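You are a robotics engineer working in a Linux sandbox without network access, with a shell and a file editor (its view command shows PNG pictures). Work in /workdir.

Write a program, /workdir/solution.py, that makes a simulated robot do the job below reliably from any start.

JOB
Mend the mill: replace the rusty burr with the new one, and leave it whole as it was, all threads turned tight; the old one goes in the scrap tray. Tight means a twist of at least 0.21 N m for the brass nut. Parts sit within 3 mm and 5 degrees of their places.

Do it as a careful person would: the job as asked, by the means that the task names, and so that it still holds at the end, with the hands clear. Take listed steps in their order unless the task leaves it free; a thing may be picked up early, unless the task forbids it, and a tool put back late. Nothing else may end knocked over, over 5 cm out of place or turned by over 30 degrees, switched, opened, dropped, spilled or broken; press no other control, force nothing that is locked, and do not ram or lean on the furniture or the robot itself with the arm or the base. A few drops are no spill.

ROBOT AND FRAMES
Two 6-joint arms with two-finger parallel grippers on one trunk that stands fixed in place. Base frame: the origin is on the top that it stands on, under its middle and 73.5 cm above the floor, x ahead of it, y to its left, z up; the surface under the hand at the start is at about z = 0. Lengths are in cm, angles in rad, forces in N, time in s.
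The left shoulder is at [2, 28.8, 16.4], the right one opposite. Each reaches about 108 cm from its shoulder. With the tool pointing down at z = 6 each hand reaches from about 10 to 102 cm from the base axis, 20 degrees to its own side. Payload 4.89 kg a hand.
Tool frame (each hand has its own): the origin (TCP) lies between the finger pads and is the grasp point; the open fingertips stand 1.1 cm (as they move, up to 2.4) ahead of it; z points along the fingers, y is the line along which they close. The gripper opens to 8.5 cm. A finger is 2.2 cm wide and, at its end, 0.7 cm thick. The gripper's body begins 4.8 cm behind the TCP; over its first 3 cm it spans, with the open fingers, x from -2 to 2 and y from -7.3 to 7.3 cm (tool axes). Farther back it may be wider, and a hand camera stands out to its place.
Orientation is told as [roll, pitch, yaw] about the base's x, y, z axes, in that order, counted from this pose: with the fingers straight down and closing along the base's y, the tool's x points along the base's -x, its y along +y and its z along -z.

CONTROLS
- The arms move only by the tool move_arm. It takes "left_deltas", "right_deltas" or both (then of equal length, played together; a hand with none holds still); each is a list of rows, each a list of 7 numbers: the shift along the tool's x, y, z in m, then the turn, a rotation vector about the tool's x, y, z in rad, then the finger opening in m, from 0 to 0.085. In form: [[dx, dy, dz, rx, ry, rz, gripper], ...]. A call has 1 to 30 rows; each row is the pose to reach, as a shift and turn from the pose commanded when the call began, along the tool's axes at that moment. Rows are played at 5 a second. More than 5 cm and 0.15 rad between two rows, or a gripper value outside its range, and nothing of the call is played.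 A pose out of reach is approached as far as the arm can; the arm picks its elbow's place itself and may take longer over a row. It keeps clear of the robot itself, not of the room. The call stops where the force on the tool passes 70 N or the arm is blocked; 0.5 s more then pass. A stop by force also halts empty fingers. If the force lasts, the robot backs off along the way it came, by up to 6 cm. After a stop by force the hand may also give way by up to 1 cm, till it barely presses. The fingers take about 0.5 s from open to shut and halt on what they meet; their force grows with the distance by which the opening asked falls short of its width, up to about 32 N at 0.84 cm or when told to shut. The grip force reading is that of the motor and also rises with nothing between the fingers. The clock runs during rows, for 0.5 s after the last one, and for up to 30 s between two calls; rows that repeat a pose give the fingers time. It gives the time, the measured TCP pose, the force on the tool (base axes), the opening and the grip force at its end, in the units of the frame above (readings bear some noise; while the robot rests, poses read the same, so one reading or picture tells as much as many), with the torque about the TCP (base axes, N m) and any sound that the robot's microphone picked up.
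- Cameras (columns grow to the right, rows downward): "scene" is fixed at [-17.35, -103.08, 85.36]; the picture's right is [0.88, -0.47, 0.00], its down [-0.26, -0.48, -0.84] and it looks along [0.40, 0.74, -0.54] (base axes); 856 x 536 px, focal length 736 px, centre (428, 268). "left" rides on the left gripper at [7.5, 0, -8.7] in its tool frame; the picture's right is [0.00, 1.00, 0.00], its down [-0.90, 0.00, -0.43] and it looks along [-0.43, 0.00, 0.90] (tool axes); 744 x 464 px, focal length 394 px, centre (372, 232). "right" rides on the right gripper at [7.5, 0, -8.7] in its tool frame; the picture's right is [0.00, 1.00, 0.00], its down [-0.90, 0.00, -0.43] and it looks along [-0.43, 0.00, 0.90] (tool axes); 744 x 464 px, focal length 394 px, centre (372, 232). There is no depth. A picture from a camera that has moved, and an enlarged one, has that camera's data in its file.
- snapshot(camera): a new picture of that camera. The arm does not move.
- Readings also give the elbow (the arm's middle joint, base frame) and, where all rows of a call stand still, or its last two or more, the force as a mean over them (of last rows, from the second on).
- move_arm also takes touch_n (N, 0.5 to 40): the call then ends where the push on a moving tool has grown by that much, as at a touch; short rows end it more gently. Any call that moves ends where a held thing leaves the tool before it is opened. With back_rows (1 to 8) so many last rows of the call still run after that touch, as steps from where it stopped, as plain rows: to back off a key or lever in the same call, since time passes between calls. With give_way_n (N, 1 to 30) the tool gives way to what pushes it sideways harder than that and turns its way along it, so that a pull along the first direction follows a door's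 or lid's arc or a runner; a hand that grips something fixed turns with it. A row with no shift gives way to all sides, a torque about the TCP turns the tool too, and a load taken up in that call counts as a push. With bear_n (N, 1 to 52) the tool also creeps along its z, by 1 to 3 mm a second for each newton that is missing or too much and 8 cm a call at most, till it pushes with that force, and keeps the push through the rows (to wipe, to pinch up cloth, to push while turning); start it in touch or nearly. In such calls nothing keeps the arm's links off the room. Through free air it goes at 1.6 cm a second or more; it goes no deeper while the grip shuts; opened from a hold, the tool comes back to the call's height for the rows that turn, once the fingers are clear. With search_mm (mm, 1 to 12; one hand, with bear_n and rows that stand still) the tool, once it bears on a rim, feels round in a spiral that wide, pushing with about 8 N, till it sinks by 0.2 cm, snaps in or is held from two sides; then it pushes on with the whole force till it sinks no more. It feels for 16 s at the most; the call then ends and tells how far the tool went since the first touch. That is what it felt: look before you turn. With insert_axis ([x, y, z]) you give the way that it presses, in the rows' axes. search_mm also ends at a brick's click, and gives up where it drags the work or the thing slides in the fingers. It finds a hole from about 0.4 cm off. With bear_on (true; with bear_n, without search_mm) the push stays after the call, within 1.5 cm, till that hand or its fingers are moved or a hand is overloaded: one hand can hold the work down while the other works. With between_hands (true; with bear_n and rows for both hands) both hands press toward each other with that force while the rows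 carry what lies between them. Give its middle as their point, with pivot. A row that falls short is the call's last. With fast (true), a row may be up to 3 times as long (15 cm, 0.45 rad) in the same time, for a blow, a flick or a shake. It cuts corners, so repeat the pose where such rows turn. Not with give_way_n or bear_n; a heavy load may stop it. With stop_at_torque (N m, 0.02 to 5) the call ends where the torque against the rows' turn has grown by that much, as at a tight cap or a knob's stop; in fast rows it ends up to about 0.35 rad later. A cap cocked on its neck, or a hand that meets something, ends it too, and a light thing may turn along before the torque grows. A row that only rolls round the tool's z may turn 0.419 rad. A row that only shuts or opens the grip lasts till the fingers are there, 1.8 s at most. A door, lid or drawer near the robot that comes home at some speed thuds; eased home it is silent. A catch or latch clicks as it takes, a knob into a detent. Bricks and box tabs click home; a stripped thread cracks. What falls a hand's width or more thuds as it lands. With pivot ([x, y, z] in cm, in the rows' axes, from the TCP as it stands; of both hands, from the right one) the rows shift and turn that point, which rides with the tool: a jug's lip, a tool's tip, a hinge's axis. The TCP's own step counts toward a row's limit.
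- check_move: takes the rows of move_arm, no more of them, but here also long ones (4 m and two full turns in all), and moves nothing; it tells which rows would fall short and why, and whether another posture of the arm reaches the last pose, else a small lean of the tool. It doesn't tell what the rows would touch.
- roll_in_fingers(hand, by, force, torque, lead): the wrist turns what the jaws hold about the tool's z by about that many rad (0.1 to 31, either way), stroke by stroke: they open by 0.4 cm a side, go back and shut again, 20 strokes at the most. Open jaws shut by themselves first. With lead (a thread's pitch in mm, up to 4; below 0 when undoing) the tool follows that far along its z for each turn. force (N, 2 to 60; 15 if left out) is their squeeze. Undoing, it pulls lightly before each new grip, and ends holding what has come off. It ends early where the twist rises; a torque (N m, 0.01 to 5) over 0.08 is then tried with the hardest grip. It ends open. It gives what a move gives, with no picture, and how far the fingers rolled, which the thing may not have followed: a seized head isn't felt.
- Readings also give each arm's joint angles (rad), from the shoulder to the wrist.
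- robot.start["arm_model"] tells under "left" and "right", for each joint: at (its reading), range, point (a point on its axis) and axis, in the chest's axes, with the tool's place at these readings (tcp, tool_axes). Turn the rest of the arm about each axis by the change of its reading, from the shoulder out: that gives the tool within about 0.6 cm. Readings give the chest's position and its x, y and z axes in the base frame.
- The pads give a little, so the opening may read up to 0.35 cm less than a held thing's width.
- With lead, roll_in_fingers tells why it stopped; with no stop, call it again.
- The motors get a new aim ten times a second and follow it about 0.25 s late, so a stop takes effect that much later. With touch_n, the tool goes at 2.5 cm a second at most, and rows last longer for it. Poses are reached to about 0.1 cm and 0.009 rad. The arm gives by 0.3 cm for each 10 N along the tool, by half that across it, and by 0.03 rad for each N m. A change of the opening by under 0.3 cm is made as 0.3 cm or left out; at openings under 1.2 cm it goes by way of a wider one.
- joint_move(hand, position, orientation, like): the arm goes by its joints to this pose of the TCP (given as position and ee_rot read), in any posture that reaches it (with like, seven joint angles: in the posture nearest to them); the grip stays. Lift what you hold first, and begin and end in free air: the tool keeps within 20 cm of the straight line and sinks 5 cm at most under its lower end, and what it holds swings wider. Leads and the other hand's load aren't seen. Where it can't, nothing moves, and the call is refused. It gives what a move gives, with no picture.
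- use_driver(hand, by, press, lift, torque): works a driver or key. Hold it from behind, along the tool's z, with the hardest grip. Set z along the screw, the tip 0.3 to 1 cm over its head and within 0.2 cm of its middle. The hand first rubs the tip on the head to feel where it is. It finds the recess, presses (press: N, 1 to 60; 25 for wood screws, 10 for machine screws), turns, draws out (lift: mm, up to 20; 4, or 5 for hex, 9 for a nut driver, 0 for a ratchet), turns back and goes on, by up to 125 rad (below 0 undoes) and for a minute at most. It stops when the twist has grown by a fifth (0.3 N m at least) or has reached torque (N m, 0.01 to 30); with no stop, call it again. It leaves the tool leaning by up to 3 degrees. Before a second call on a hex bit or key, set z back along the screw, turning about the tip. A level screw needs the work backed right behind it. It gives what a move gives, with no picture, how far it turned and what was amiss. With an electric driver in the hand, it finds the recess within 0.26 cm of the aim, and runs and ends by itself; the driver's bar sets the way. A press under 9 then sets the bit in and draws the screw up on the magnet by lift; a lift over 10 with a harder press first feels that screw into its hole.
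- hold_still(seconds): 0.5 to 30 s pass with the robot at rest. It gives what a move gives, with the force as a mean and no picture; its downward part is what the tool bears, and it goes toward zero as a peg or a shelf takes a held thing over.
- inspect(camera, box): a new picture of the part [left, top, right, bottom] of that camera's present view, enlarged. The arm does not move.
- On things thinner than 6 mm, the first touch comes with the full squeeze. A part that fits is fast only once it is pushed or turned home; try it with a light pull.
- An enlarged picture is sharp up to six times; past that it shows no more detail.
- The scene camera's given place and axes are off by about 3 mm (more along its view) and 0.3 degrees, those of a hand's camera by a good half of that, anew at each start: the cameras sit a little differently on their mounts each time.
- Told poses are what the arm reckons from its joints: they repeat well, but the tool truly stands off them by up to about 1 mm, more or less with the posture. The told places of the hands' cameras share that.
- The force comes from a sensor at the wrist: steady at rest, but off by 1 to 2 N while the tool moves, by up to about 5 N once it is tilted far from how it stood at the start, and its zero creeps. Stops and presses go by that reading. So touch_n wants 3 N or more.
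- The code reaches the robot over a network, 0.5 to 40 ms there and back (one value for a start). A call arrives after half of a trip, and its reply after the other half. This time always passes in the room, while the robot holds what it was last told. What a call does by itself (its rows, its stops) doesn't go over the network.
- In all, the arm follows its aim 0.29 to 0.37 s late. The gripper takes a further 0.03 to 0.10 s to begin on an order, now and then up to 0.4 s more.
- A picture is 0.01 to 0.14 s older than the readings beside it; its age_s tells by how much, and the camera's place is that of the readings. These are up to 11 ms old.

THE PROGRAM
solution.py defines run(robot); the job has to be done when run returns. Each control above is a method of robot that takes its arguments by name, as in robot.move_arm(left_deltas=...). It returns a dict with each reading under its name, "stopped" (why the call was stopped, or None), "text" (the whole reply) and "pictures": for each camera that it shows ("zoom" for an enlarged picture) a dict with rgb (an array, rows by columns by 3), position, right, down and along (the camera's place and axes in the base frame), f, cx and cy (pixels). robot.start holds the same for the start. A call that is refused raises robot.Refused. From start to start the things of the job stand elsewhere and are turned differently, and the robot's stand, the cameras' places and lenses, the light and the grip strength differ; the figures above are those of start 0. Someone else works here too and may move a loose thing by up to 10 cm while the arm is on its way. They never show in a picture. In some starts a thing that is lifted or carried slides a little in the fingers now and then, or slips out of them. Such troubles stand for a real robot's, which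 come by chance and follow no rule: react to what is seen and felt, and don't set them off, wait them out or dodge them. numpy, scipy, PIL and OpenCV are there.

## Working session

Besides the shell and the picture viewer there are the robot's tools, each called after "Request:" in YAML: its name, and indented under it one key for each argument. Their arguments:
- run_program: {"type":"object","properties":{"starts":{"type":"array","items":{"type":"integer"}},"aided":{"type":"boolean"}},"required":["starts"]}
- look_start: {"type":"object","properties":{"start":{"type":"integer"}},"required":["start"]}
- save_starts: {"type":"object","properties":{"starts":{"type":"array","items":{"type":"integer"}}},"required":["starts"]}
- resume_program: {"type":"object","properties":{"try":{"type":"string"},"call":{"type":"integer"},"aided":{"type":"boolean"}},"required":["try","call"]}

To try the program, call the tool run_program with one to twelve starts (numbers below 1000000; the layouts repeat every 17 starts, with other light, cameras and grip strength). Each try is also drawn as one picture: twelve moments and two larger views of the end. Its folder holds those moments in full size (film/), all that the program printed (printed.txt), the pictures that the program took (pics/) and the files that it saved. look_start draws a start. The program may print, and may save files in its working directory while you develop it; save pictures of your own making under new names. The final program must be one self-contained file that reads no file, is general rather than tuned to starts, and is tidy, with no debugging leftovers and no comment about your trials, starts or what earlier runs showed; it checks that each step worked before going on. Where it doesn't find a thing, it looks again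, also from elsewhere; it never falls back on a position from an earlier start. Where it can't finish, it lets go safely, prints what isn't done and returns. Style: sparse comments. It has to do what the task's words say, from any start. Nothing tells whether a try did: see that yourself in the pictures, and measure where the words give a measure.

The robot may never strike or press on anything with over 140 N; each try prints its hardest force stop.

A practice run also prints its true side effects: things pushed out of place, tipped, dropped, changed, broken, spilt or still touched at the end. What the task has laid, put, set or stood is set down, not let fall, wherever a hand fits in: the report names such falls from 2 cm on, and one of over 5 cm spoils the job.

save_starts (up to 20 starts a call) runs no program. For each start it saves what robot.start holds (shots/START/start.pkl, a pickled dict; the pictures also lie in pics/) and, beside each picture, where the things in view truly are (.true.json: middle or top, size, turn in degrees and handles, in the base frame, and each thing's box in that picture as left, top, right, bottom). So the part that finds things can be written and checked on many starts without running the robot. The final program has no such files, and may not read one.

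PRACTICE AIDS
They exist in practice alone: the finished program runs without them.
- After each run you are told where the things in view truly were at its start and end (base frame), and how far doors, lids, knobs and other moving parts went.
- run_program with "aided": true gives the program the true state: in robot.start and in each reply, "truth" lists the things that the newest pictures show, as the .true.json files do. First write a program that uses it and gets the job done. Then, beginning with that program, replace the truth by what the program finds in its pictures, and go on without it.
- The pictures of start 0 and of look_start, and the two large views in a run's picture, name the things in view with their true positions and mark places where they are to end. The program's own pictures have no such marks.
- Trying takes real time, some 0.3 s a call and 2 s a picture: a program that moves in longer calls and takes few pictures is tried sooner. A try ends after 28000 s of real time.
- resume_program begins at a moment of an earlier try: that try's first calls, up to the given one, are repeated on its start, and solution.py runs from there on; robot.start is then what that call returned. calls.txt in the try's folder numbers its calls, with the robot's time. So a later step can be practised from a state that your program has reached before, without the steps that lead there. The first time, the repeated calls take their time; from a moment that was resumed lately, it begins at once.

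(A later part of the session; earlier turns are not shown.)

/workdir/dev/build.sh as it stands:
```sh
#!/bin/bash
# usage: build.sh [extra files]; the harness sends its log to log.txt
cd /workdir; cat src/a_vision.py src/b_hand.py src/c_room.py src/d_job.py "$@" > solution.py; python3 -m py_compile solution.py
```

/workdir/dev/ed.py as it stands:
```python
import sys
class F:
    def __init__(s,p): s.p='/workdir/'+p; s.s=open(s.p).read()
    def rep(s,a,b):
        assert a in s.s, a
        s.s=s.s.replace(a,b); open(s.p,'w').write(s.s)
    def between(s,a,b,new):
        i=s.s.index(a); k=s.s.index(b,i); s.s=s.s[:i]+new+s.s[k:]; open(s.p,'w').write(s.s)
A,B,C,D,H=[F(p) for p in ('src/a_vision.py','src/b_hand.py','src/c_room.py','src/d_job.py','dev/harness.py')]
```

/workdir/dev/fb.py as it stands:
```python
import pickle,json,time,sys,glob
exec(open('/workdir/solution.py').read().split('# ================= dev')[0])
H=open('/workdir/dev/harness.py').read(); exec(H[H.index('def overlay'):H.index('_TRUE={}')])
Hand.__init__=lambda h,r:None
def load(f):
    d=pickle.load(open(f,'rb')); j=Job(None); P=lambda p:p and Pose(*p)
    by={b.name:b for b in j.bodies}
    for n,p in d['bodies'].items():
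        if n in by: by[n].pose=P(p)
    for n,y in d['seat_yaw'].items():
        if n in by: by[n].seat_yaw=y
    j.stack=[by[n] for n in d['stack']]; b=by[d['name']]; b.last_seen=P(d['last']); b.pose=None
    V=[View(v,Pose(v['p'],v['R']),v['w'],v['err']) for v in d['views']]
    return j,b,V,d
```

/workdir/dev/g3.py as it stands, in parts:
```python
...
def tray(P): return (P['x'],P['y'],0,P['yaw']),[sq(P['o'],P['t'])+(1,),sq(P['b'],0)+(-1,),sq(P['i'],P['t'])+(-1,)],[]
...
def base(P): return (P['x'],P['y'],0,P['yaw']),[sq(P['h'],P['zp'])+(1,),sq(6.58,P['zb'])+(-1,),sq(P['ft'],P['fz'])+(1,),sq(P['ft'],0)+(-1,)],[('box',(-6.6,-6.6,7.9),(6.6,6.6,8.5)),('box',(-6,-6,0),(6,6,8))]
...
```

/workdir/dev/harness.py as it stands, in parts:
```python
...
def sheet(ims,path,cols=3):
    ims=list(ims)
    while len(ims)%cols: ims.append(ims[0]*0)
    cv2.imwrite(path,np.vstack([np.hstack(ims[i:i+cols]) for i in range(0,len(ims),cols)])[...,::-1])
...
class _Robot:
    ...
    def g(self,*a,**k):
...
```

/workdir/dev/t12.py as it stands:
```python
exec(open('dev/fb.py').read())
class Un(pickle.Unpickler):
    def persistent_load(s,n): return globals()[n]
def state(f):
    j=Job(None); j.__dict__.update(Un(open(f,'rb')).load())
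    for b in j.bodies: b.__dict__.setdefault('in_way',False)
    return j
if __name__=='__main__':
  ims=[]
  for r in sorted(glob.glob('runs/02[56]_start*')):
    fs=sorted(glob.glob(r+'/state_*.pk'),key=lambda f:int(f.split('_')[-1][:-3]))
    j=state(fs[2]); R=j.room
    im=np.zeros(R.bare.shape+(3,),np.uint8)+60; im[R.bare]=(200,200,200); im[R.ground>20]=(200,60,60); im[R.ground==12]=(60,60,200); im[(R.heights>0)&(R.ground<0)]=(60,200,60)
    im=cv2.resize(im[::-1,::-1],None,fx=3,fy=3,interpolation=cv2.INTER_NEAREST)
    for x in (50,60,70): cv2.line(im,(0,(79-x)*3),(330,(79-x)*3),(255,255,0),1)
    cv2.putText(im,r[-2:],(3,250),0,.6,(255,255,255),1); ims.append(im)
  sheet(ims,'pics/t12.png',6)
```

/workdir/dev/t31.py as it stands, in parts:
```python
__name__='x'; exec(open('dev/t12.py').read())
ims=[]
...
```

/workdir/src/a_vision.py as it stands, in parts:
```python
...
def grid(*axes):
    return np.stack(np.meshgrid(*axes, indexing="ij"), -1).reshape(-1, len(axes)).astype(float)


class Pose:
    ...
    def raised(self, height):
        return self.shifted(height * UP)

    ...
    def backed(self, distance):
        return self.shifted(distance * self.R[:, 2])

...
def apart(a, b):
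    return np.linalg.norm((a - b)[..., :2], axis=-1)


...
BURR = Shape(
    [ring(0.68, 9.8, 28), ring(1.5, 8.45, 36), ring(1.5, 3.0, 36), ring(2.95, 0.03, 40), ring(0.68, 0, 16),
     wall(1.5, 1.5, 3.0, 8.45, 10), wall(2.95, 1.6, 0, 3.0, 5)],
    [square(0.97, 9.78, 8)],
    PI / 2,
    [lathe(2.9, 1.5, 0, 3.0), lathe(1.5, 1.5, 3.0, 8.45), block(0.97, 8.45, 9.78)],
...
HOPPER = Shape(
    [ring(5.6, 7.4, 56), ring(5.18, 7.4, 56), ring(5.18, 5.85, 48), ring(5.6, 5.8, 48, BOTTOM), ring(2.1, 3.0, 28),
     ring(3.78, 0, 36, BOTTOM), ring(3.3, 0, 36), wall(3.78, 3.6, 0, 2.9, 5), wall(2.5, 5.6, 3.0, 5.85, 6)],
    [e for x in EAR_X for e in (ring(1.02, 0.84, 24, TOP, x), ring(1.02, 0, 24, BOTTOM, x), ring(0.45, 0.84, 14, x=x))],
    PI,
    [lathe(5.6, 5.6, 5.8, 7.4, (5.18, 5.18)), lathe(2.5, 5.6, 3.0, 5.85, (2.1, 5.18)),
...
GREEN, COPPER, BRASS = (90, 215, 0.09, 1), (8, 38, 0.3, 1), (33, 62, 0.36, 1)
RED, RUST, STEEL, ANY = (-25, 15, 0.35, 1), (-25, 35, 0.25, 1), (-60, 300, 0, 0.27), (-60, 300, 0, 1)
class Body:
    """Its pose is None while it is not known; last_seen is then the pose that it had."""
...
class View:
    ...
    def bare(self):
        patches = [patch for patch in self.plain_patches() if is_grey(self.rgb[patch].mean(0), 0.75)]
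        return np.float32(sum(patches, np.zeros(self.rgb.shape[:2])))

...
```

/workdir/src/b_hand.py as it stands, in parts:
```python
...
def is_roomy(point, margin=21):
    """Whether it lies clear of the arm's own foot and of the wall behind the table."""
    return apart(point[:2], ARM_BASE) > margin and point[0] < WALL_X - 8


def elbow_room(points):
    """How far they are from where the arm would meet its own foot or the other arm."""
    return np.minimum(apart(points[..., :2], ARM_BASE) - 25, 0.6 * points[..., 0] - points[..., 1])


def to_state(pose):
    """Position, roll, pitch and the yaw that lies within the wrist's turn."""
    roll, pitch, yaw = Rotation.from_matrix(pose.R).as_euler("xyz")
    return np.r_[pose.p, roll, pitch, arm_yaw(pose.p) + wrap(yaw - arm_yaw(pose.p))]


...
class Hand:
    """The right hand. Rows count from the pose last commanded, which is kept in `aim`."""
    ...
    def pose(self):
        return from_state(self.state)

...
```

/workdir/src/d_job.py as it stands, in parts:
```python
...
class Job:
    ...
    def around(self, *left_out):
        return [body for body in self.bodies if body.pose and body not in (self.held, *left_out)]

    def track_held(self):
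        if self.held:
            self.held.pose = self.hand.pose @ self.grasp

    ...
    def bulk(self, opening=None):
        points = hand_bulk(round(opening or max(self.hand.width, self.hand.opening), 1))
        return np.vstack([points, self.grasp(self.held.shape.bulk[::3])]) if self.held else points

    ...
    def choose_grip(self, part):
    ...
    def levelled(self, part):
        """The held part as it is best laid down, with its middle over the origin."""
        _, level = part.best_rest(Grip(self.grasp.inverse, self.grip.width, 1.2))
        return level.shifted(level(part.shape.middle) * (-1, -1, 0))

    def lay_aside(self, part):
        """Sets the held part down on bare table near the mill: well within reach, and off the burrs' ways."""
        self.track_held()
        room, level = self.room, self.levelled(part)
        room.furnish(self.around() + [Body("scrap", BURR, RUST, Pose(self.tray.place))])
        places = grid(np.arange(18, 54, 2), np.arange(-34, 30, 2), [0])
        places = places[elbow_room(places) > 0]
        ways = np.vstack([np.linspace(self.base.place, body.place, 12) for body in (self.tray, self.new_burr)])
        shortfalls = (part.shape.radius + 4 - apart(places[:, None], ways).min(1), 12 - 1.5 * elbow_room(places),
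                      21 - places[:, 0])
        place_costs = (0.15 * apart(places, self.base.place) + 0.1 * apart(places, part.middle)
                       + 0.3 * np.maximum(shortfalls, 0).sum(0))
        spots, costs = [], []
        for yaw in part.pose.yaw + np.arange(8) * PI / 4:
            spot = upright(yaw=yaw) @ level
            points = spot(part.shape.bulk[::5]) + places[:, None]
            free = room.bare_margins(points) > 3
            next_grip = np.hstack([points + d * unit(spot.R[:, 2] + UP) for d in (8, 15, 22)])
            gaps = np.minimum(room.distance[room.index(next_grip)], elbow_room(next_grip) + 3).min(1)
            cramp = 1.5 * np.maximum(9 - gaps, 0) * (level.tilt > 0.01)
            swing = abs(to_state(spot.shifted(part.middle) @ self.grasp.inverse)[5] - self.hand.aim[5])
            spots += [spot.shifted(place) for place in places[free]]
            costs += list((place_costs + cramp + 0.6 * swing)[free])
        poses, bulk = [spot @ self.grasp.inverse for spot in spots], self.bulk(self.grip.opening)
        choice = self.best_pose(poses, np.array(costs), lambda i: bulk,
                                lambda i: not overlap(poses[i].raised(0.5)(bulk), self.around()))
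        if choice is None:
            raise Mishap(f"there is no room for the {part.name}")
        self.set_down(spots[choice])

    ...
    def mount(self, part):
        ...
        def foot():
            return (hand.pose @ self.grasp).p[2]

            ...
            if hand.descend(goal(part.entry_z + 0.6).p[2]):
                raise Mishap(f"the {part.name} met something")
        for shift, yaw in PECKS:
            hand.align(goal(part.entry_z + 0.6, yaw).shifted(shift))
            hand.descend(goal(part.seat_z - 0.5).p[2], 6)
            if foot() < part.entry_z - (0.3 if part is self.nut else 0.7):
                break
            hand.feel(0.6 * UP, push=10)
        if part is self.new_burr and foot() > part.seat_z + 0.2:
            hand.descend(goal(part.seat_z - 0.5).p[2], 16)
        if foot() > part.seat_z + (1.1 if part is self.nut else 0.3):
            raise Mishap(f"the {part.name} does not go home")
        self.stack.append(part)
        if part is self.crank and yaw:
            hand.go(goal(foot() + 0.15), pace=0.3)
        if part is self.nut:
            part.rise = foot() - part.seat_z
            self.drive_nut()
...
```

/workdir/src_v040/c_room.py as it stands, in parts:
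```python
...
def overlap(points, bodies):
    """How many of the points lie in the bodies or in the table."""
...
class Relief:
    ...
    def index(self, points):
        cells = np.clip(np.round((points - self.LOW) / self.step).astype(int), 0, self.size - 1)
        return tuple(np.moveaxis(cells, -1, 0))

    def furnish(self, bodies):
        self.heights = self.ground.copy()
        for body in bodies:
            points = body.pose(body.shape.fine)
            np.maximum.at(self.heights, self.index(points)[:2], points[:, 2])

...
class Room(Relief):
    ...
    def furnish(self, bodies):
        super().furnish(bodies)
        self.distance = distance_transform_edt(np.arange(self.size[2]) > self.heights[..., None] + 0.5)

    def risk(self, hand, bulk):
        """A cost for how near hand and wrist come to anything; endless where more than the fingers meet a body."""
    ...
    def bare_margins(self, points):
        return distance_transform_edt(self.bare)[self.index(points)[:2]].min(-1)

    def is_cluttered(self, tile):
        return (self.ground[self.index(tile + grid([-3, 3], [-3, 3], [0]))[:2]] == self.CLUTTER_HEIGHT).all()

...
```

```bash
cd /workdir; cat > /tmp/e1.py <<'E'
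exec(open('dev/ed.py').read())
D.between('''    def lay_aside(self, part):''','''        spots, costs = [], []
''','''    def places_for(self, part):
        """Places on the table and their costs: best near the mill, well within reach, and off the burrs' ways."""
        places = grid(np.arange(18, 60, 2), np.arange(-42, 30, 2), [0])
        places = places[elbow_room(places) > 0]
        ways = np.vstack([np.linspace(self.base.place, body.place, 12) for body in (self.tray, self.new_burr)])
        shortfalls = (part.shape.radius + 4 - apart(places[:, None], ways).min(1), 12 - 1.5 * elbow_room(places),
                      21 - places[:, 0])
        return places, (0.15 * apart(places, self.base.place) + 0.1 * apart(places, part.place)
                        + 0.3 * np.maximum(shortfalls, 0).sum(0))

    def reserved(self):
        """Stand-ins for what will need its room later: the burr in the tray and the hopper on the table."""
        bodies = [Body("scrap", BURR, RUST, Pose(self.tray.place))]
        if self.hopper in self.stack and self.old_burr in self.stack:
            self.room.furnish(self.around())
            places, costs = self.places_for(self.hopper)
            costs += 2 * np.maximum(13 - self.room.open_space(places), 0)
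            bodies.append(Body("hopper", HOPPER, COPPER, Pose(places[costs.argmin()])))
        return bodies

    def lay_aside(self, part):
        """Sets the held part down on bare table."""
        self.track_held()
        room, level, others = self.room, self.levelled(part), self.around() + self.reserved()
        room.furnish(others)
        places, place_costs = self.places_for(part)
''')
D.rep('''            free = room.bare_margins(points) > 3
''','''            margins = room.bare_margins(points)
            free, narrow = margins > 1.5, 10 * np.maximum(3.1 - margins, 0)
''')
D.rep('''(place_costs + cramp + 0.6 * swing)''','''(place_costs + narrow + cramp + 0.6 * swing)''')
D.rep('''lambda i: not overlap(poses[i].raised(0.5)(bulk), self.around()))''','''lambda i: not overlap(poses[i].raised(0.5)(bulk), others))''')
C.rep('''    def is_cluttered(''','''    def open_space(self, points):
        return distance_transform_edt(self.bare & (self.heights < 0))[self.index(points)[:2]]

    def is_cluttered(''')
D.rep('''        if part is self.new_burr and foot() > part.seat_z + 0.2:
''','''        if part in (self.new_burr, self.spacer) and part.seat_z + 0.2 < foot() < part.entry_z - 0.7:
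''')
E
python3 /tmp/e1.py; dev/build.sh dev/harness.py; cat > dev/t32.py <<'E'
__name__='x'; exec(open('dev/t12.py').read())
import re
Hand.reaches=lambda h,*ps:all(is_roomy(q.backed(18.5).p) for q in ps)
runs=sorted(glob.glob('runs/039_*')+glob.glob('runs/040_*'),key=lambda r:int(r.split('start')[1])%17)
ims=[]; seen=set()
for r in runs:
    k=int(r.split('start')[1])%17
    if k in seen: continue
    seen.add(k)
    fs=sorted(glob.glob(r+'/state_*.pk'),key=lambda f:int(f.split('_')[-1][:-3]))
    j=state(fs[2]); j.tries=1; out=[]; t0=time.time()
    for p in (j.nut,j.spacer,j.crank,j.hopper):
        j.room.furnish(j.around()); g=j.grip=j.choose_grip(p)
        j.held,j.grasp=p,g.pose.inverse; j.stack.remove(p); j.hand.aim=to_state((p.pose@g.pose).raised(5)); j.track_held=lambda:None
        def sd(t):
            h=t@j.grasp.inverse; out.append('%s(%.0f,%.0f) r%.0f'%(p.name[:3],*t(p.shape.middle)[:2],j.room.risk(h,j.bulk(g.opening)))); p.pose=t; j.held=None
        j.set_down=sd; j.lay_aside(p)
    print(k,' '.join(out),'%.1fs'%(time.time()-t0))
    R=j.room; R.furnish(j.around())
    im=np.zeros(R.bare.shape+(3,),np.uint8)+60; im[R.bare]=(200,200,200); im[R.ground>20]=(200,60,60); im[R.ground==12]=(60,60,200); im[(R.heights>0)&(R.ground<0)]=(60,200,60)
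    R.furnish([j.nut,j.spacer,j.crank,j.hopper]); im[(R.heights>0)&(R.ground<0)]=(230,160,0)
    im=cv2.resize(im[::-1,::-1],None,fx=3,fy=3,interpolation=cv2.INTER_NEAREST); cv2.putText(im,str(k),(3,250),0,.6,(255,255,255),1); ims.append(im)
sheet(ims,'/tmp/a.png',6)
E
python3 dev/t32.py
```

```text
0 bra(34,-8) r3 spa(40,18) r4 cra(52,-26) r0 hop(22,-14) r0 1.9s
1 bra(46,-14) r3 spa(30,-14) r1 cra(54,-32) r0 hop(22,6) r0 1.8s
2 bra(46,6) r0 spa(46,16) r0 cra(40,22) r0 hop(28,-12) r0 1.3s
3 bra(18,10) r0 spa(36,0) r5 cra(58,-24) r0 hop(24,-14) r0 1.5s
4 bra(36,-12) r0 spa(36,-6) r5 cra(40,-22) r5 hop(50,-34) r0 1.5s
5 bra(38,-6) r0 spa(26,-10) r0 cra(54,-28) r0 hop(42,20) r0 1.2s
6 bra(50,-14) r3 spa(46,24) r1 cra(30,16) r0 hop(24,4) r0 2.1s
7 bra(20,-4) r3 spa(36,-2) r4 cra(58,-16) r0 hop(54,-36) r0 1.5s
8 bra(18,2) r5 spa(44,0) r9 cra(56,-36) r0 hop(44,-32) r0 1.7s
9 bra(46,-16) r0 spa(46,-26) r0 cra(54,-30) r0 hop(42,16) r0 1.8s
10 bra(40,16) r0 spa(32,0) r0 cra(56,-14) r0 hop(22,-10) r0 1.3s
11 bra(54,-22) r0 spa(24,10) r4 cra(58,-30) r2 hop(28,0) r0 2.0s
12 bra(22,6) r0 spa(20,0) r4 cra(20,-8) r4 hop(30,-22) r1 1.9s
13 bra(18,8) r2 spa(24,4) r6 cra(48,-12) r6 hop(36,-24) r0 2.2s
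14 bra(48,6) r0 spa(26,-10) r0 cra(58,-28) r0 hop(28,6) r0 1.8s
15 bra(40,-4) r0 spa(34,-6) r2 cra(18,6) r3 hop(48,-24) r0 1.6s
16 bra(46,-2) r3 spa(48,-16) r3 cra(44,24) r3 hop(44,-26) r0 2.3s
```

View /tmp/a.png

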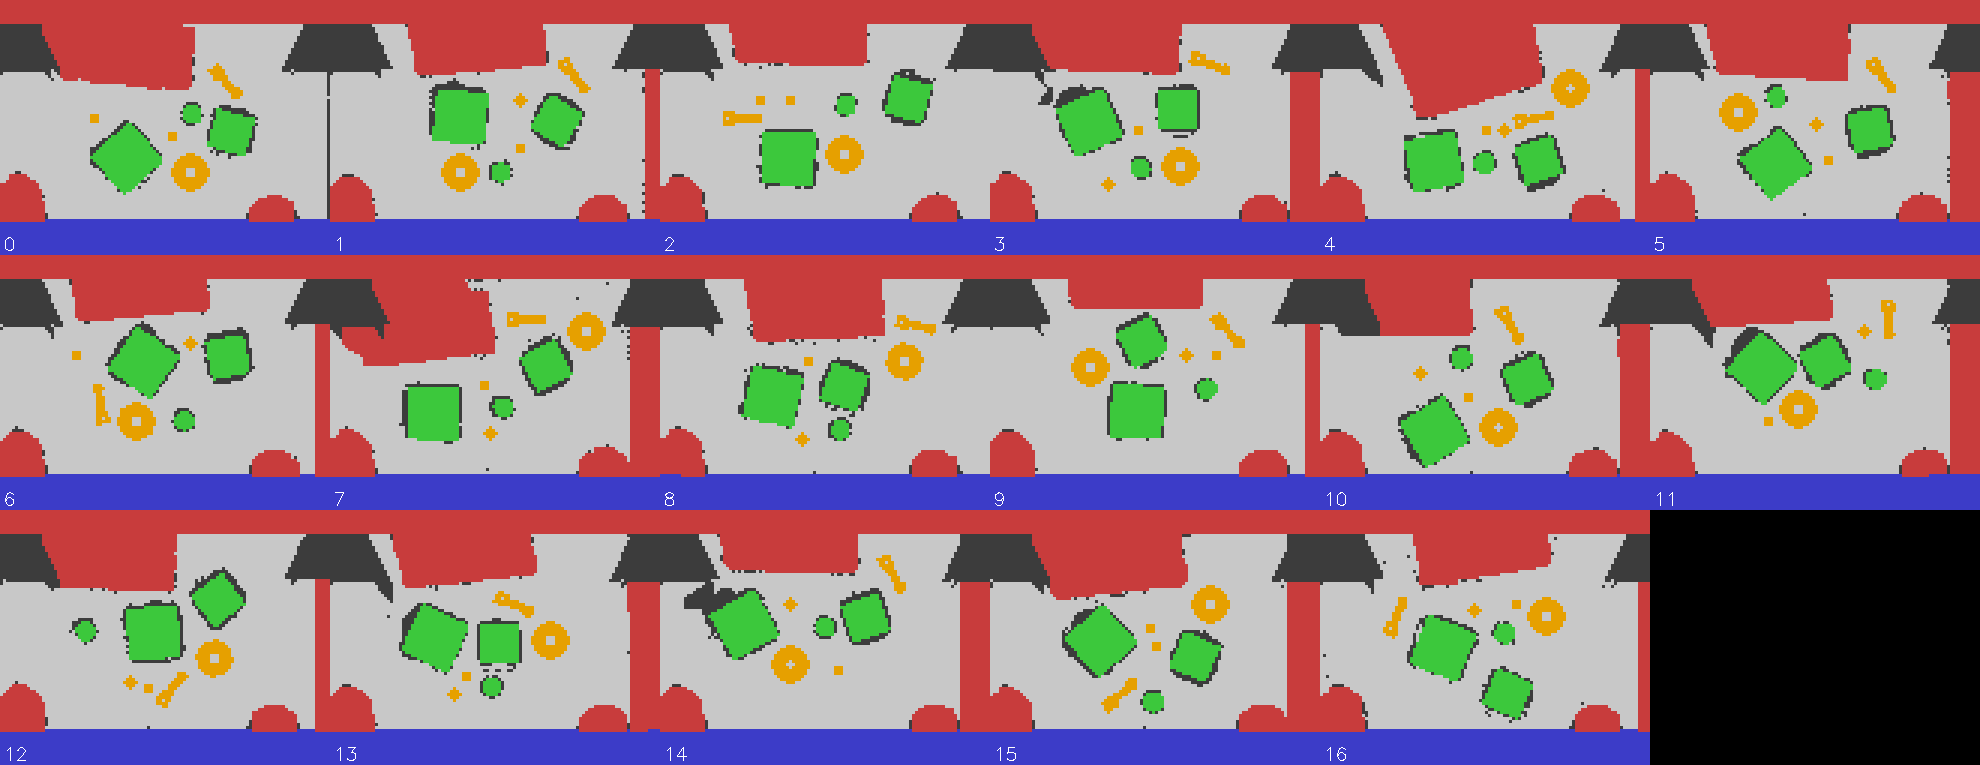

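```bash
cd /workdir; cat > /tmp/e1.py <<'E'
exec(open('dev/ed.py').read())
D.rep('''                      21 - places[:, 0])''','''                      21 - places[:, 0], 3 * (places[:, 0] - 51), 3 * (-33 - places[:, 1]))''')
E
python3 /tmp/e1.py; dev/build.sh dev/harness.py; python3 dev/t32.py
```

```text
0 bra(34,-8) r3 spa(40,18) r4 cra(52,-26) r0 hop(22,-14) r0 2.1s
1 bra(46,-14) r3 spa(30,-14) r1 cra(54,-32) r0 hop(22,6) r0 1.9s
2 bra(46,6) r0 spa(46,16) r0 cra(40,22) r0 hop(28,-12) r0 1.4s
3 bra(18,10) r0 spa(36,0) r5 cra(40,-28) r0 hop(24,-14) r0 1.6s
4 bra(40,-28) r0 spa(18,-8) r8 cra(48,-32) r3 hop(38,-10) r3 1.6s
5 bra(38,-6) r0 spa(26,-10) r0 cra(52,-30) r0 hop(42,20) r0 1.3s
6 bra(50,-14) r3 spa(46,24) r1 cra(30,16) r0 hop(24,4) r0 1.9s
7 bra(20,-4) r3 spa(36,-2) r4 cra(56,-16) r1 hop(54,-36) r0 1.5s
8 bra(18,2) r5 spa(44,0) r9 cra(52,-36) r3 hop(40,-30) r1 1.6s
9 bra(46,-16) r0 spa(46,-26) r0 cra(50,-34) r0 hop(42,16) r0 1.7s
10 bra(40,16) r0 spa(32,0) r0 cra(52,-12) r0 hop(22,-10) r0 1.2s
11 bra(24,10) r4 spa(50,-26) r0 cra(54,-20) r4 hop(28,0) r0 1.9s
12 bra(22,6) r0 spa(20,0) r4 cra(20,-8) r4 hop(30,-22) r1 1.8s
13 bra(18,8) r2 spa(24,4) r6 cra(48,-12) r6 hop(36,-24) r0 1.9s
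14 bra(48,6) r0 spa(26,-10) r0 cra(18,-8) r4 hop(28,6) r0 1.7s
15 bra(40,-4) r0 spa(34,-6) r2 cra(18,6) r3 hop(48,-24) r0 1.3s
16 bra(46,-2) r3 spa(48,-16) r3 cra(44,24) r3 hop(44,-26) r0 1.9s
```

Request:
run_program:
  starts: [116,117,118,119,120,121,122,123,124,125,126,127]
  aided: false

```text
start 116: the program ran to its end; ended at 786 s after 484 calls; force stops 0; side effects: none; picture: runs/041_start116/film.png
truly, at the start (base frame, cm): mill base middle [41.0, 21.6, 10.3], turned -151.0 degrees; new burr middle [40.3, -5.7, 4.9], turned 14.0 degrees; mill hopper middle [41.1, 21.6, 12.2], turned -151.0 degrees; mill crank middle [36.9, 19.2, 18.9], turned -151.0 degrees; spacer middle [41.0, 21.6, 18.8], turned -151.0 degrees; brass nut middle [41.1, 21.6, 20.1], turned -151.0 degrees; rusty burr middle [41.1, 21.6, 13.4], turned -151.0 degrees; mill scrap top [43.6, -19.1, 0.4], turned -71.0 degrees; leaflet middle [69.4, 5.2, 13.3], turned -93.0 degrees; scrap tray middle [43.6, -19.1, 1.4], turned -71.0 degrees
truly, at the end (base frame, cm): mill base middle [41.1, 21.6, 10.3], turned -151.0 degrees; new burr middle [41.1, 21.6, 13.4], turned 29.0 degrees; mill hopper middle [41.1, 21.6, 12.2], turned -151.0 degrees; mill crank middle [36.9, 19.4, 18.9], turned -152.0 degrees; spacer middle [41.1, 21.5, 18.8], turned 161.0 degrees; brass nut middle [41.1, 21.6, 20.1], turned 175.0 degrees; rusty burr middle [43.6, -19.1, 5.3], turned 64.0 degrees

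start 117: the program ran to its end; ended at 752 s after 476 calls; force stops 0; side effects: none; picture: runs/041_start117/film.png
truly, at the start (base frame, cm): mill base middle [35.9, 12.6, 10.3], turned -138.0 degrees; mill hopper middle [36.0, 12.6, 12.2], turned -138.0 degrees; mill crank middle [32.4, 9.4, 18.9], turned -139.0 degrees; spacer middle [35.9, 12.6, 18.8], turned -138.0 degrees; brass nut middle [36.0, 12.6, 20.1], turned -138.0 degrees; rusty burr middle [36.0, 12.6, 13.4], turned -138.0 degrees; mill scrap top [30.9, -19.6, 0.4], turned -114.0 degrees; leaflet middle [62.9, 6.0, 13.3], turned -83.0 degrees; scrap tray middle [30.9, -19.6, 1.4], turned -114.0 degrees
truly, at the end (base frame, cm): mill base middle [35.9, 12.6, 10.3], turned -139.0 degrees; new burr middle [36.0, 12.6, 13.4], turned -49.0 degrees; mill hopper middle [36.0, 12.6, 12.2], turned -139.0 degrees; mill crank middle [32.3, 9.5, 18.9], turned -140.0 degrees; spacer middle [36.0, 12.6, 18.8], turned -141.0 degrees; brass nut middle [36.0, 12.6, 20.1], turned 109.0 degrees; leaflet middle [62.9, 6.0, 13.3], turned -83.0 degrees

start 118: the program ran to its end; ended at 736 s after 440 calls; force stops 0; side effects: none; picture: runs/041_start118/film.png
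truly, at the start (base frame, cm): mill base middle [33.2, 8.7, 10.3], turned -112.0 degrees; new burr middle [38.2, -11.6, 4.9], turned -48.0 degrees; mill hopper middle [33.2, 8.7, 12.2], turned -112.0 degrees; mill crank middle [31.4, 4.2, 18.9], turned -112.0 degrees; spacer middle [33.2, 8.7, 18.8], turned -112.0 degrees; brass nut middle [33.2, 8.7, 20.1], turned -112.0 degrees; rusty burr middle [33.2, 8.7, 13.4], turned -112.0 degrees; mill scrap top [18.1, -12.7, 0.4], turned 67.0 degrees; leaflet middle [67.4, -3.8, 13.3], turned -80.0 degrees
truly, at the end (base frame, cm): mill base middle [33.2, 8.7, 10.3], turned -112.0 degrees; new burr middle [33.3, 8.6, 13.4], turned -23.0 degrees; mill hopper middle [33.3, 8.6, 12.2], turned -112.0 degrees; mill crank middle [31.5, 4.2, 18.9], turned -113.0 degrees; spacer middle [33.3, 8.7, 18.8], turned -67.0 degrees; brass nut middle [33.3, 8.7, 20.1], turned 161.0 degrees; rusty burr middle [18.2, -12.7, 5.3], turned -158.0 degrees; mill scrap top [18.1, -12.7, 0.4], turned 67.0 degrees; scrap tray middle [18.1, -12.7, 1.4], turned 67.0 degrees

start 119: the program ran to its end; ended at 631 s after 386 calls; force stops 0; side effects: none; picture: runs/041_start119/film.png
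truly, at the start (base frame, cm): mill base middle [26.7, 7.1, 10.3], turned -138.0 degrees; new burr middle [41.5, -14.7, 4.9], turned 68.0 degrees; mill hopper middle [26.7, 7.1, 12.2], turned -138.0 degrees; mill crank middle [23.1, 3.9, 18.9], turned -138.0 degrees; spacer middle [26.7, 7.1, 18.8], turned -138.0 degrees; brass nut middle [26.7, 7.1, 20.1], turned -138.0 degrees; rusty burr middle [26.7, 7.1, 13.4], turned -138.0 degrees; mill scrap top [35.6, -28.1, 0.4], turned -105.0 degrees; leaflet middle [61.5, 6.7, 13.3], turned -94.0 degrees; scrap tray middle [35.6, -28.1, 1.4], turned -105.0 degrees
truly, at the end (base frame, cm): mill base middle [26.7, 7.1, 10.3], turned -138.0 degrees; new burr middle [26.7, 7.1, 13.4], turned 131.0 degrees; mill hopper middle [26.7, 7.1, 12.2], turned -138.0 degrees; mill crank middle [23.1, 3.9, 18.9], turned -139.0 degrees; spacer middle [26.7, 7.1, 18.8], turned -89.0 degrees; brass nut middle [26.7, 7.1, 20.1], turned -21.0 degrees; rusty burr middle [35.6, -28.1, 5.3], turned -149.0 degrees; mill scrap top [35.6, -28.1, 0.4], turned -105.0 degrees

start 120: the program ran to its end; ended at 693 s after 425 calls; force stops 0; side effects: none; picture: runs/041_start120/film.png
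truly, at the start (base frame, cm): mill base middle [40.4, 5.9, 10.3], turned -95.0 degrees; new burr middle [21.9, -7.7, 4.9], turned 157.0 degrees; mill hopper middle [40.4, 5.9, 12.2], turned -95.0 degrees; mill crank middle [39.9, 1.2, 18.9], turned -95.0 degrees; spacer middle [40.4, 5.9, 18.8], turned -95.0 degrees; brass nut middle [40.4, 5.9, 20.1], turned -95.0 degrees; rusty burr middle [40.4, 5.9, 13.4], turned -95.0 degrees; mill scrap top [39.3, -26.7, 0.4], turned -121.0 degrees; leaflet middle [66.2, -0.7, 13.3], turned -85.0 degrees; scrap tray middle [39.3, -26.7, 1.4], turned -121.0 degrees
truly, at the end (base frame, cm): mill base middle [40.4, 6.0, 10.3], turned -95.0 degrees; new burr middle [40.5, 6.0, 13.4], turned 173.0 degrees; mill hopper middle [40.5, 6.0, 12.2], turned -95.0 degrees; mill crank middle [39.9, 1.2, 18.9], turned -97.0 degrees; spacer middle [40.4, 6.0, 18.8], turned -137.0 degrees; brass nut middle [40.4, 6.0, 20.1], turned -1.0 degrees; rusty burr middle [39.3, -26.7, 5.3], turned -76.0 degrees; mill scrap top [39.3, -26.7, 0.4], turned -121.0 degrees; leaflet middle [66.2, -0.7, 13.3], turned -85.0 degrees; scrap tray middle [39.3, -26.7, 1.4], turned -121.0 degrees

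start 121: the program ran to its end; ended at 786 s after 506 calls; force stops 0; side effects: none; picture: runs/041_start121/film.png
truly, at the start (base frame, cm): mill base middle [26.5, 6.7, 10.3], turned -91.0 degrees; new burr middle [44.4, -12.2, 4.9], turned 110.0 degrees; mill hopper middle [26.5, 6.7, 12.2], turned -91.0 degrees; mill crank middle [26.4, 1.9, 18.9], turned -91.0 degrees; spacer middle [26.5, 6.7, 18.8], turned -91.0 degrees; brass nut middle [26.5, 6.7, 20.1], turned -91.0 degrees; rusty burr middle [26.5, 6.7, 13.4], turned -91.0 degrees; mill scrap top [46.6, -33.0, 0.4], turned -105.0 degrees; leaflet middle [68.5, 2.4, 13.3], turned -92.0 degrees; scrap tray middle [46.6, -33.0, 1.4], turned -105.0 degrees
truly, at the end (base frame, cm): mill base middle [26.5, 6.7, 10.3], turned -91.0 degrees; new burr middle [26.5, 6.7, 13.4], turned 89.0 degrees; mill hopper middle [26.5, 6.7, 12.2], turned -91.0 degrees; mill crank middle [26.4, 1.9, 18.9], turned -92.0 degrees; spacer middle [26.6, 6.7, 18.8], turned -111.0 degrees; brass nut middle [26.5, 6.7, 20.1], turned -110.0 degrees; rusty burr middle [46.6, -33.0, 5.3], turned -150.0 degrees; mill scrap top [46.6, -33.0, 0.4], turned -105.0 degrees

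start 122: the program ran to its end; ended at 754 s after 468 calls; force stops 0; side effects: none; picture: runs/041_start122/film.png
truly, at the start (base frame, cm): mill base middle [38.5, 16.4, 10.3], turned -66.0 degrees; new burr middle [23.2, -0.8, 4.9], turned -173.0 degrees; mill hopper middle [38.5, 16.4, 12.2], turned -66.0 degrees; mill crank middle [40.5, 12.0, 18.9], turned -66.0 degrees; spacer middle [38.5, 16.4, 18.8], turned -66.0 degrees; brass nut middle [38.5, 16.4, 20.1], turned -66.0 degrees; rusty burr middle [38.5, 16.4, 13.4], turned -66.0 degrees; mill scrap top [42.6, -13.1, 0.4], turned -89.0 degrees; scrap tray middle [42.6, -13.1, 1.4], turned -89.0 degrees; leaflet middle [65.8, 8.1, 13.3], turned -92.0 degrees
truly, at the end (base frame, cm): mill base middle [38.5, 16.4, 10.3], turned -66.0 degrees; new burr middle [38.5, 16.4, 13.4], turned -157.0 degrees; mill hopper middle [38.5, 16.4, 12.2], turned -66.0 degrees; mill crank middle [40.4, 12.0, 18.9], turned -67.0 degrees; spacer middle [38.5, 16.5, 18.8], turned -115.0 degrees; brass nut middle [38.5, 16.4, 20.1], turned -87.0 degrees; rusty burr middle [42.7, -13.4, 5.3], turned -43.0 degrees; leaflet middle [65.8, 8.1, 13.3], turned -92.0 degrees; scrap tray middle [42.6, -13.1, 1.4], turned -89.0 degrees

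start 123: the program ran to its end; ended at 657 s after 383 calls; force stops 0; side effects: none; picture: runs/041_start123/film.png
truly, at the start (base frame, cm): mill base middle [25.6, 11.5, 10.3], turned -79.0 degrees; new burr middle [25.1, -5.5, 4.9], turned 25.0 degrees; mill hopper middle [25.6, 11.5, 12.2], turned -79.0 degrees; mill crank middle [26.5, 6.8, 18.9], turned -79.0 degrees; spacer middle [25.6, 11.5, 18.8], turned -79.0 degrees; brass nut middle [25.6, 11.5, 20.1], turned -79.0 degrees; rusty burr middle [25.6, 11.5, 13.4], turned -79.0 degrees; mill scrap top [25.9, -23.6, 0.4], turned 18.0 degrees; leaflet middle [55.7, -1.5, 13.3], turned -72.0 degrees
truly, at the end (base frame, cm): mill base middle [25.6, 11.5, 10.3], turned -79.0 degrees; new burr middle [25.6, 11.5, 13.4], turned 10.0 degrees; mill hopper middle [25.6, 11.5, 12.2], turned -79.0 degrees; mill crank middle [26.4, 6.8, 18.9], turned -81.0 degrees; spacer middle [25.7, 11.5, 18.8], turned -33.0 degrees; brass nut middle [25.6, 11.5, 20.1], turned -144.0 degrees; rusty burr middle [25.9, -23.5, 5.3], turned -117.0 degrees; mill scrap top [25.9, -23.6, 0.4], turned 18.0 degrees; leaflet middle [55.7, -1.5, 13.3], turned -72.0 degrees

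start 124: the program ran to its end; ended at 631 s after 379 calls; force stops 0; side effects: none; picture: runs/041_start124/film.png
truly, at the start (base frame, cm): mill base middle [24.8, 7.6, 10.3], turned -143.0 degrees; new burr middle [46.9, 7.2, 4.9], turned 46.0 degrees; mill hopper middle [24.8, 7.6, 12.2], turned -143.0 degrees; mill crank middle [21.0, 4.7, 18.9], turned -143.0 degrees; spacer middle [24.8, 7.6, 18.8], turned -143.0 degrees; brass nut middle [24.8, 7.6, 20.1], turned -143.0 degrees; rusty burr middle [24.8, 7.6, 13.4], turned -143.0 degrees; mill scrap top [36.1, -24.2, 0.4], turned -77.0 degrees; leaflet middle [64.1, 4.8, 13.3], turned -94.0 degrees; scrap tray middle [36.1, -24.2, 1.4], turned -77.0 degrees
truly, at the end (base frame, cm): mill base middle [24.8, 7.6, 10.3], turned -143.0 degrees; new burr middle [24.8, 7.6, 13.4], turned 37.0 degrees; mill hopper middle [24.8, 7.6, 12.2], turned -143.0 degrees; mill crank middle [20.9, 4.8, 18.9], turned -144.0 degrees; spacer middle [24.9, 7.6, 18.8], turned -99.0 degrees; brass nut middle [24.8, 7.6, 20.1], turned 137.0 degrees; rusty burr middle [36.1, -24.2, 5.3], turned -122.0 degrees; mill scrap top [36.1, -24.2, 0.4], turned -77.0 degrees

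start 125: the program ran to its end; ended at 650 s after 408 calls; force stops 0; side effects: none; picture: runs/041_start125/film.png
truly, at the start (base frame, cm): mill base middle [43.6, 1.7, 10.3], turned -125.0 degrees; new burr middle [24.3, -11.9, 4.9], turned -120.0 degrees; mill hopper middle [43.6, 1.7, 12.2], turned -125.0 degrees; mill crank middle [40.8, -2.2, 18.9], turned -125.0 degrees; spacer middle [43.6, 1.7, 18.8], turned -125.0 degrees; brass nut middle [43.6, 1.7, 20.1], turned -125.0 degrees; rusty burr middle [43.6, 1.7, 13.4], turned -125.0 degrees; mill scrap top [45.9, -26.6, 0.4], turned -79.0 degrees; leaflet middle [69.7, 2.4, 13.3], turned -85.0 degrees; scrap tray middle [45.9, -26.6, 1.4], turned -79.0 degrees
truly, at the end (base frame, cm): mill base middle [43.6, 1.7, 10.3], turned -125.0 degrees; new burr middle [43.6, 1.7, 13.4], turned -126.0 degrees; mill hopper middle [43.6, 1.8, 12.2], turned -125.0 degrees; mill crank middle [40.8, -2.1, 18.9], turned -126.0 degrees; spacer middle [43.7, 1.7, 18.8], turned -84.0 degrees; brass nut middle [43.6, 1.7, 20.1], turned 148.0 degrees; rusty burr middle [45.9, -26.5, 5.3], turned -124.0 degrees; mill scrap top [45.9, -26.6, 0.4], turned -79.0 degrees; scrap tray middle [45.9, -26.6, 1.4], turned -79.0 degrees; leaflet middle [69.7, 2.4, 13.3], turned -85.0 degrees

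start 126: the program ran to its end; ended at 689 s after 396 calls; force stops 0; side effects: none; picture: runs/041_start126/film.png
truly, at the start (base frame, cm): mill base middle [26.5, 14.9, 10.3], turned -90.0 degrees; new burr middle [28.3, -8.3, 4.9], turned -170.0 degrees; mill hopper middle [26.5, 14.9, 12.2], turned -90.0 degrees; mill crank middle [26.5, 10.1, 18.9], turned -90.0 degrees; spacer middle [26.5, 14.9, 18.8], turned -90.0 degrees; brass nut middle [26.5, 14.9, 20.1], turned -90.0 degrees; rusty burr middle [26.5, 14.9, 13.4], turned -90.0 degrees; mill scrap top [42.2, -23.0, 0.4], turned -62.0 degrees; leaflet middle [54.6, 16.8, 13.3], turned -84.0 degrees
truly, at the end (base frame, cm): mill base middle [26.5, 14.9, 10.3], turned -90.0 degrees; new burr middle [26.6, 14.9, 13.4], turned 180.0 degrees; mill hopper middle [26.6, 14.9, 12.2], turned -90.0 degrees; mill crank middle [26.5, 10.1, 18.9], turned -91.0 degrees; spacer middle [26.6, 14.9, 18.8], turned -50.0 degrees; brass nut middle [26.6, 14.9, 20.1], turned 162.0 degrees; rusty burr middle [42.3, -22.9, 5.3], turned -107.0 degrees; mill scrap top [42.2, -23.0, 0.4], turned -62.0 degrees; leaflet middle [54.6, 16.8, 13.3], turned -84.0 degrees

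start 127: the program ran to its end; ended at 769 s after 454 calls; force stops 0; side effects: none; picture: runs/041_start127/film.png
truly, at the start (base frame, cm): mill base middle [32.1, 11.9, 10.3], turned -102.0 degrees; new burr middle [20.9, -10.6, 4.9], turned -37.0 degrees; mill hopper middle [32.1, 11.9, 12.2], turned -102.0 degrees; mill crank middle [31.1, 7.2, 18.9], turned -103.0 degrees; spacer middle [32.1, 11.9, 18.8], turned -102.0 degrees; brass nut middle [32.1, 11.9, 20.1], turned -102.0 degrees; rusty burr middle [32.1, 11.9, 13.4], turned -102.0 degrees; mill scrap top [35.3, -12.2, 0.4], turned 70.0 degrees; leaflet middle [61.6, -3.1, 13.3], turned -87.0 degrees; scrap tray middle [35.3, -12.2, 1.4], turned 70.0 degrees
truly, at the end (base frame, cm): mill base middle [32.1, 11.9, 10.3], turned -103.0 degrees; new burr middle [32.1, 11.9, 13.4], turned -12.0 degrees; mill hopper middle [32.1, 11.9, 12.2], turned -102.0 degrees; mill crank middle [31.1, 7.3, 18.9], turned -103.0 degrees; spacer middle [32.2, 11.9, 18.8], turned -101.0 degrees; brass nut middle [32.1, 11.9, 20.1], turned -164.0 degrees; rusty burr middle [35.3, -12.2, 5.3], turned -64.0 degrees; mill scrap top [35.3, -12.2, 0.4], turned 70.0 degrees; scrap tray middle [35.3, -12.2, 1.4], turned 70.0 degrees; leaflet middle [61.6, -3.1, 13.3], turned -87.0 degrees
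```

```bash
cd /workdir; cat > dev/sum.sh <<'E'
#!/bin/bash
for r in runs/$1_*; do echo "${r#runs/}: $(grep -E '!!|CRASH|end;' $r/log.txt | cut -c1-90 | sed 's/Mishap//; s/ is not where it was/ gone/; s/the held thing left the tool/slip/; s/ real.*//' | tr -s ' ' | uniq -f1 | tr '\n' '|' | cut -c1-400) $(grep twist $r/log.txt | tail -1 | cut -c6-18) n=$(grep -c twist $r/log.txt)"; done
E
chmod +x dev/sum.sh; dev/sum.sh 041; for s in 110 112; do grep twist runs/040_start$s/log.txt | awk '{printf "%s ",$3}'; echo; done
```

```text
041_start116:  154 !! lift slip| 484 end; tight True t=786|  twist 0.370  n=8
041_start117:  476 end; tight True t=752|  twist 0.312  n=27
041_start118:  440 end; tight True t=736|  twist 0.312  n=17
041_start119:  386 end; tight True t=631|  twist 0.397  n=9
041_start120:  425 end; tight True t=693|  twist 0.272  n=18
041_start121:  219 !! travel slip| 506 end; tight True t=786|  twist 0.310  n=19
041_start122:  468 end; tight True t=754|  twist 0.305  n=25
041_start123:  383 end; tight True t=658|  twist 0.370  n=9
041_start124:  379 end; tight True t=631|  twist 0.360  n=7
041_start125:  408 end; tight True t=650|  twist 0.300  n=13
041_start126:  396 end; tight True t=689|  twist 0.350  n=9
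041_start127:  199 !! mount the hopper does not go home| 207 !! set_down the hopper gone| 261 !! lift slip| 454 end; tight True t=769|  twist 0.417  n=8
-0.057 0.120 0.168 0.312 0.347 0.270 0.235 0.220 0.128 0.048 -0.215 0.240 0.245 0.205 0.135 0.090 -0.077 -0.028 0.260 
-0.048 0.037 0.045 0.175 0.280 0.268 0.223 0.200 0.077 -0.048 -0.217 0.263 0.275 0.258 0.242 0.205 0.215 0.158 0.060 -0.057 0.237 0.212 0.155 0.115 -0.015 0.228 0.260 
```

View /workdir/runs/041_start117/film.png

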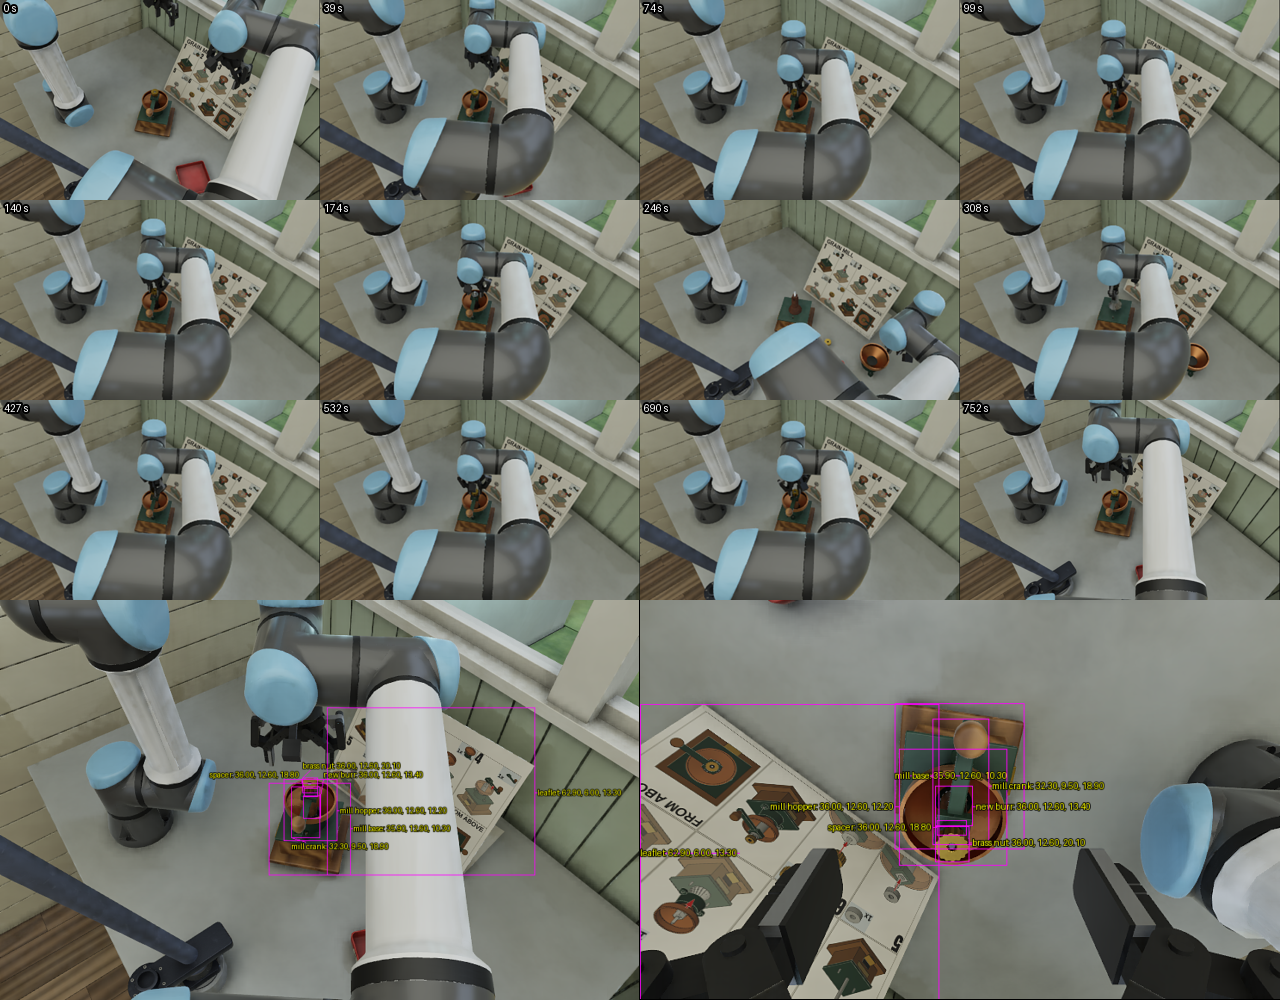

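```bash
cd /workdir; grep -A6 "== verify" runs/041_start117/log.txt | cut -c1-120; cp -r src src_v041; sed -i 's/^INJECT=.*/INJECT=0.2/; s/^MAXDROPS=.*/MAXDROPS=2/' dev/harness.py; dev/build.sh dev/harness.py; grep -E "^(INJECT|MAXDROPS)" solution.py
```

```text
 464  == verify t=740 
 468  rusty burr q0.83 [30.87 -19.63 0.40] y-159.7 t0.0   #60
 469  scrap tray q0.76 [30.86 -19.62 -0.00] y66.1 t0.0   #61
 473  mill q0.82 [36.01 12.55 0.01] y-138.8 t0.0   #62
 474  crank q0.80 [35.91 12.44 16.95] y-139.6 t0.0   #63
 474  == withdraw t=748 
 476  end; tight True t=752 real 1039 s, cpu 28 s
INJECT=0.2
MAXDROPS=2
```

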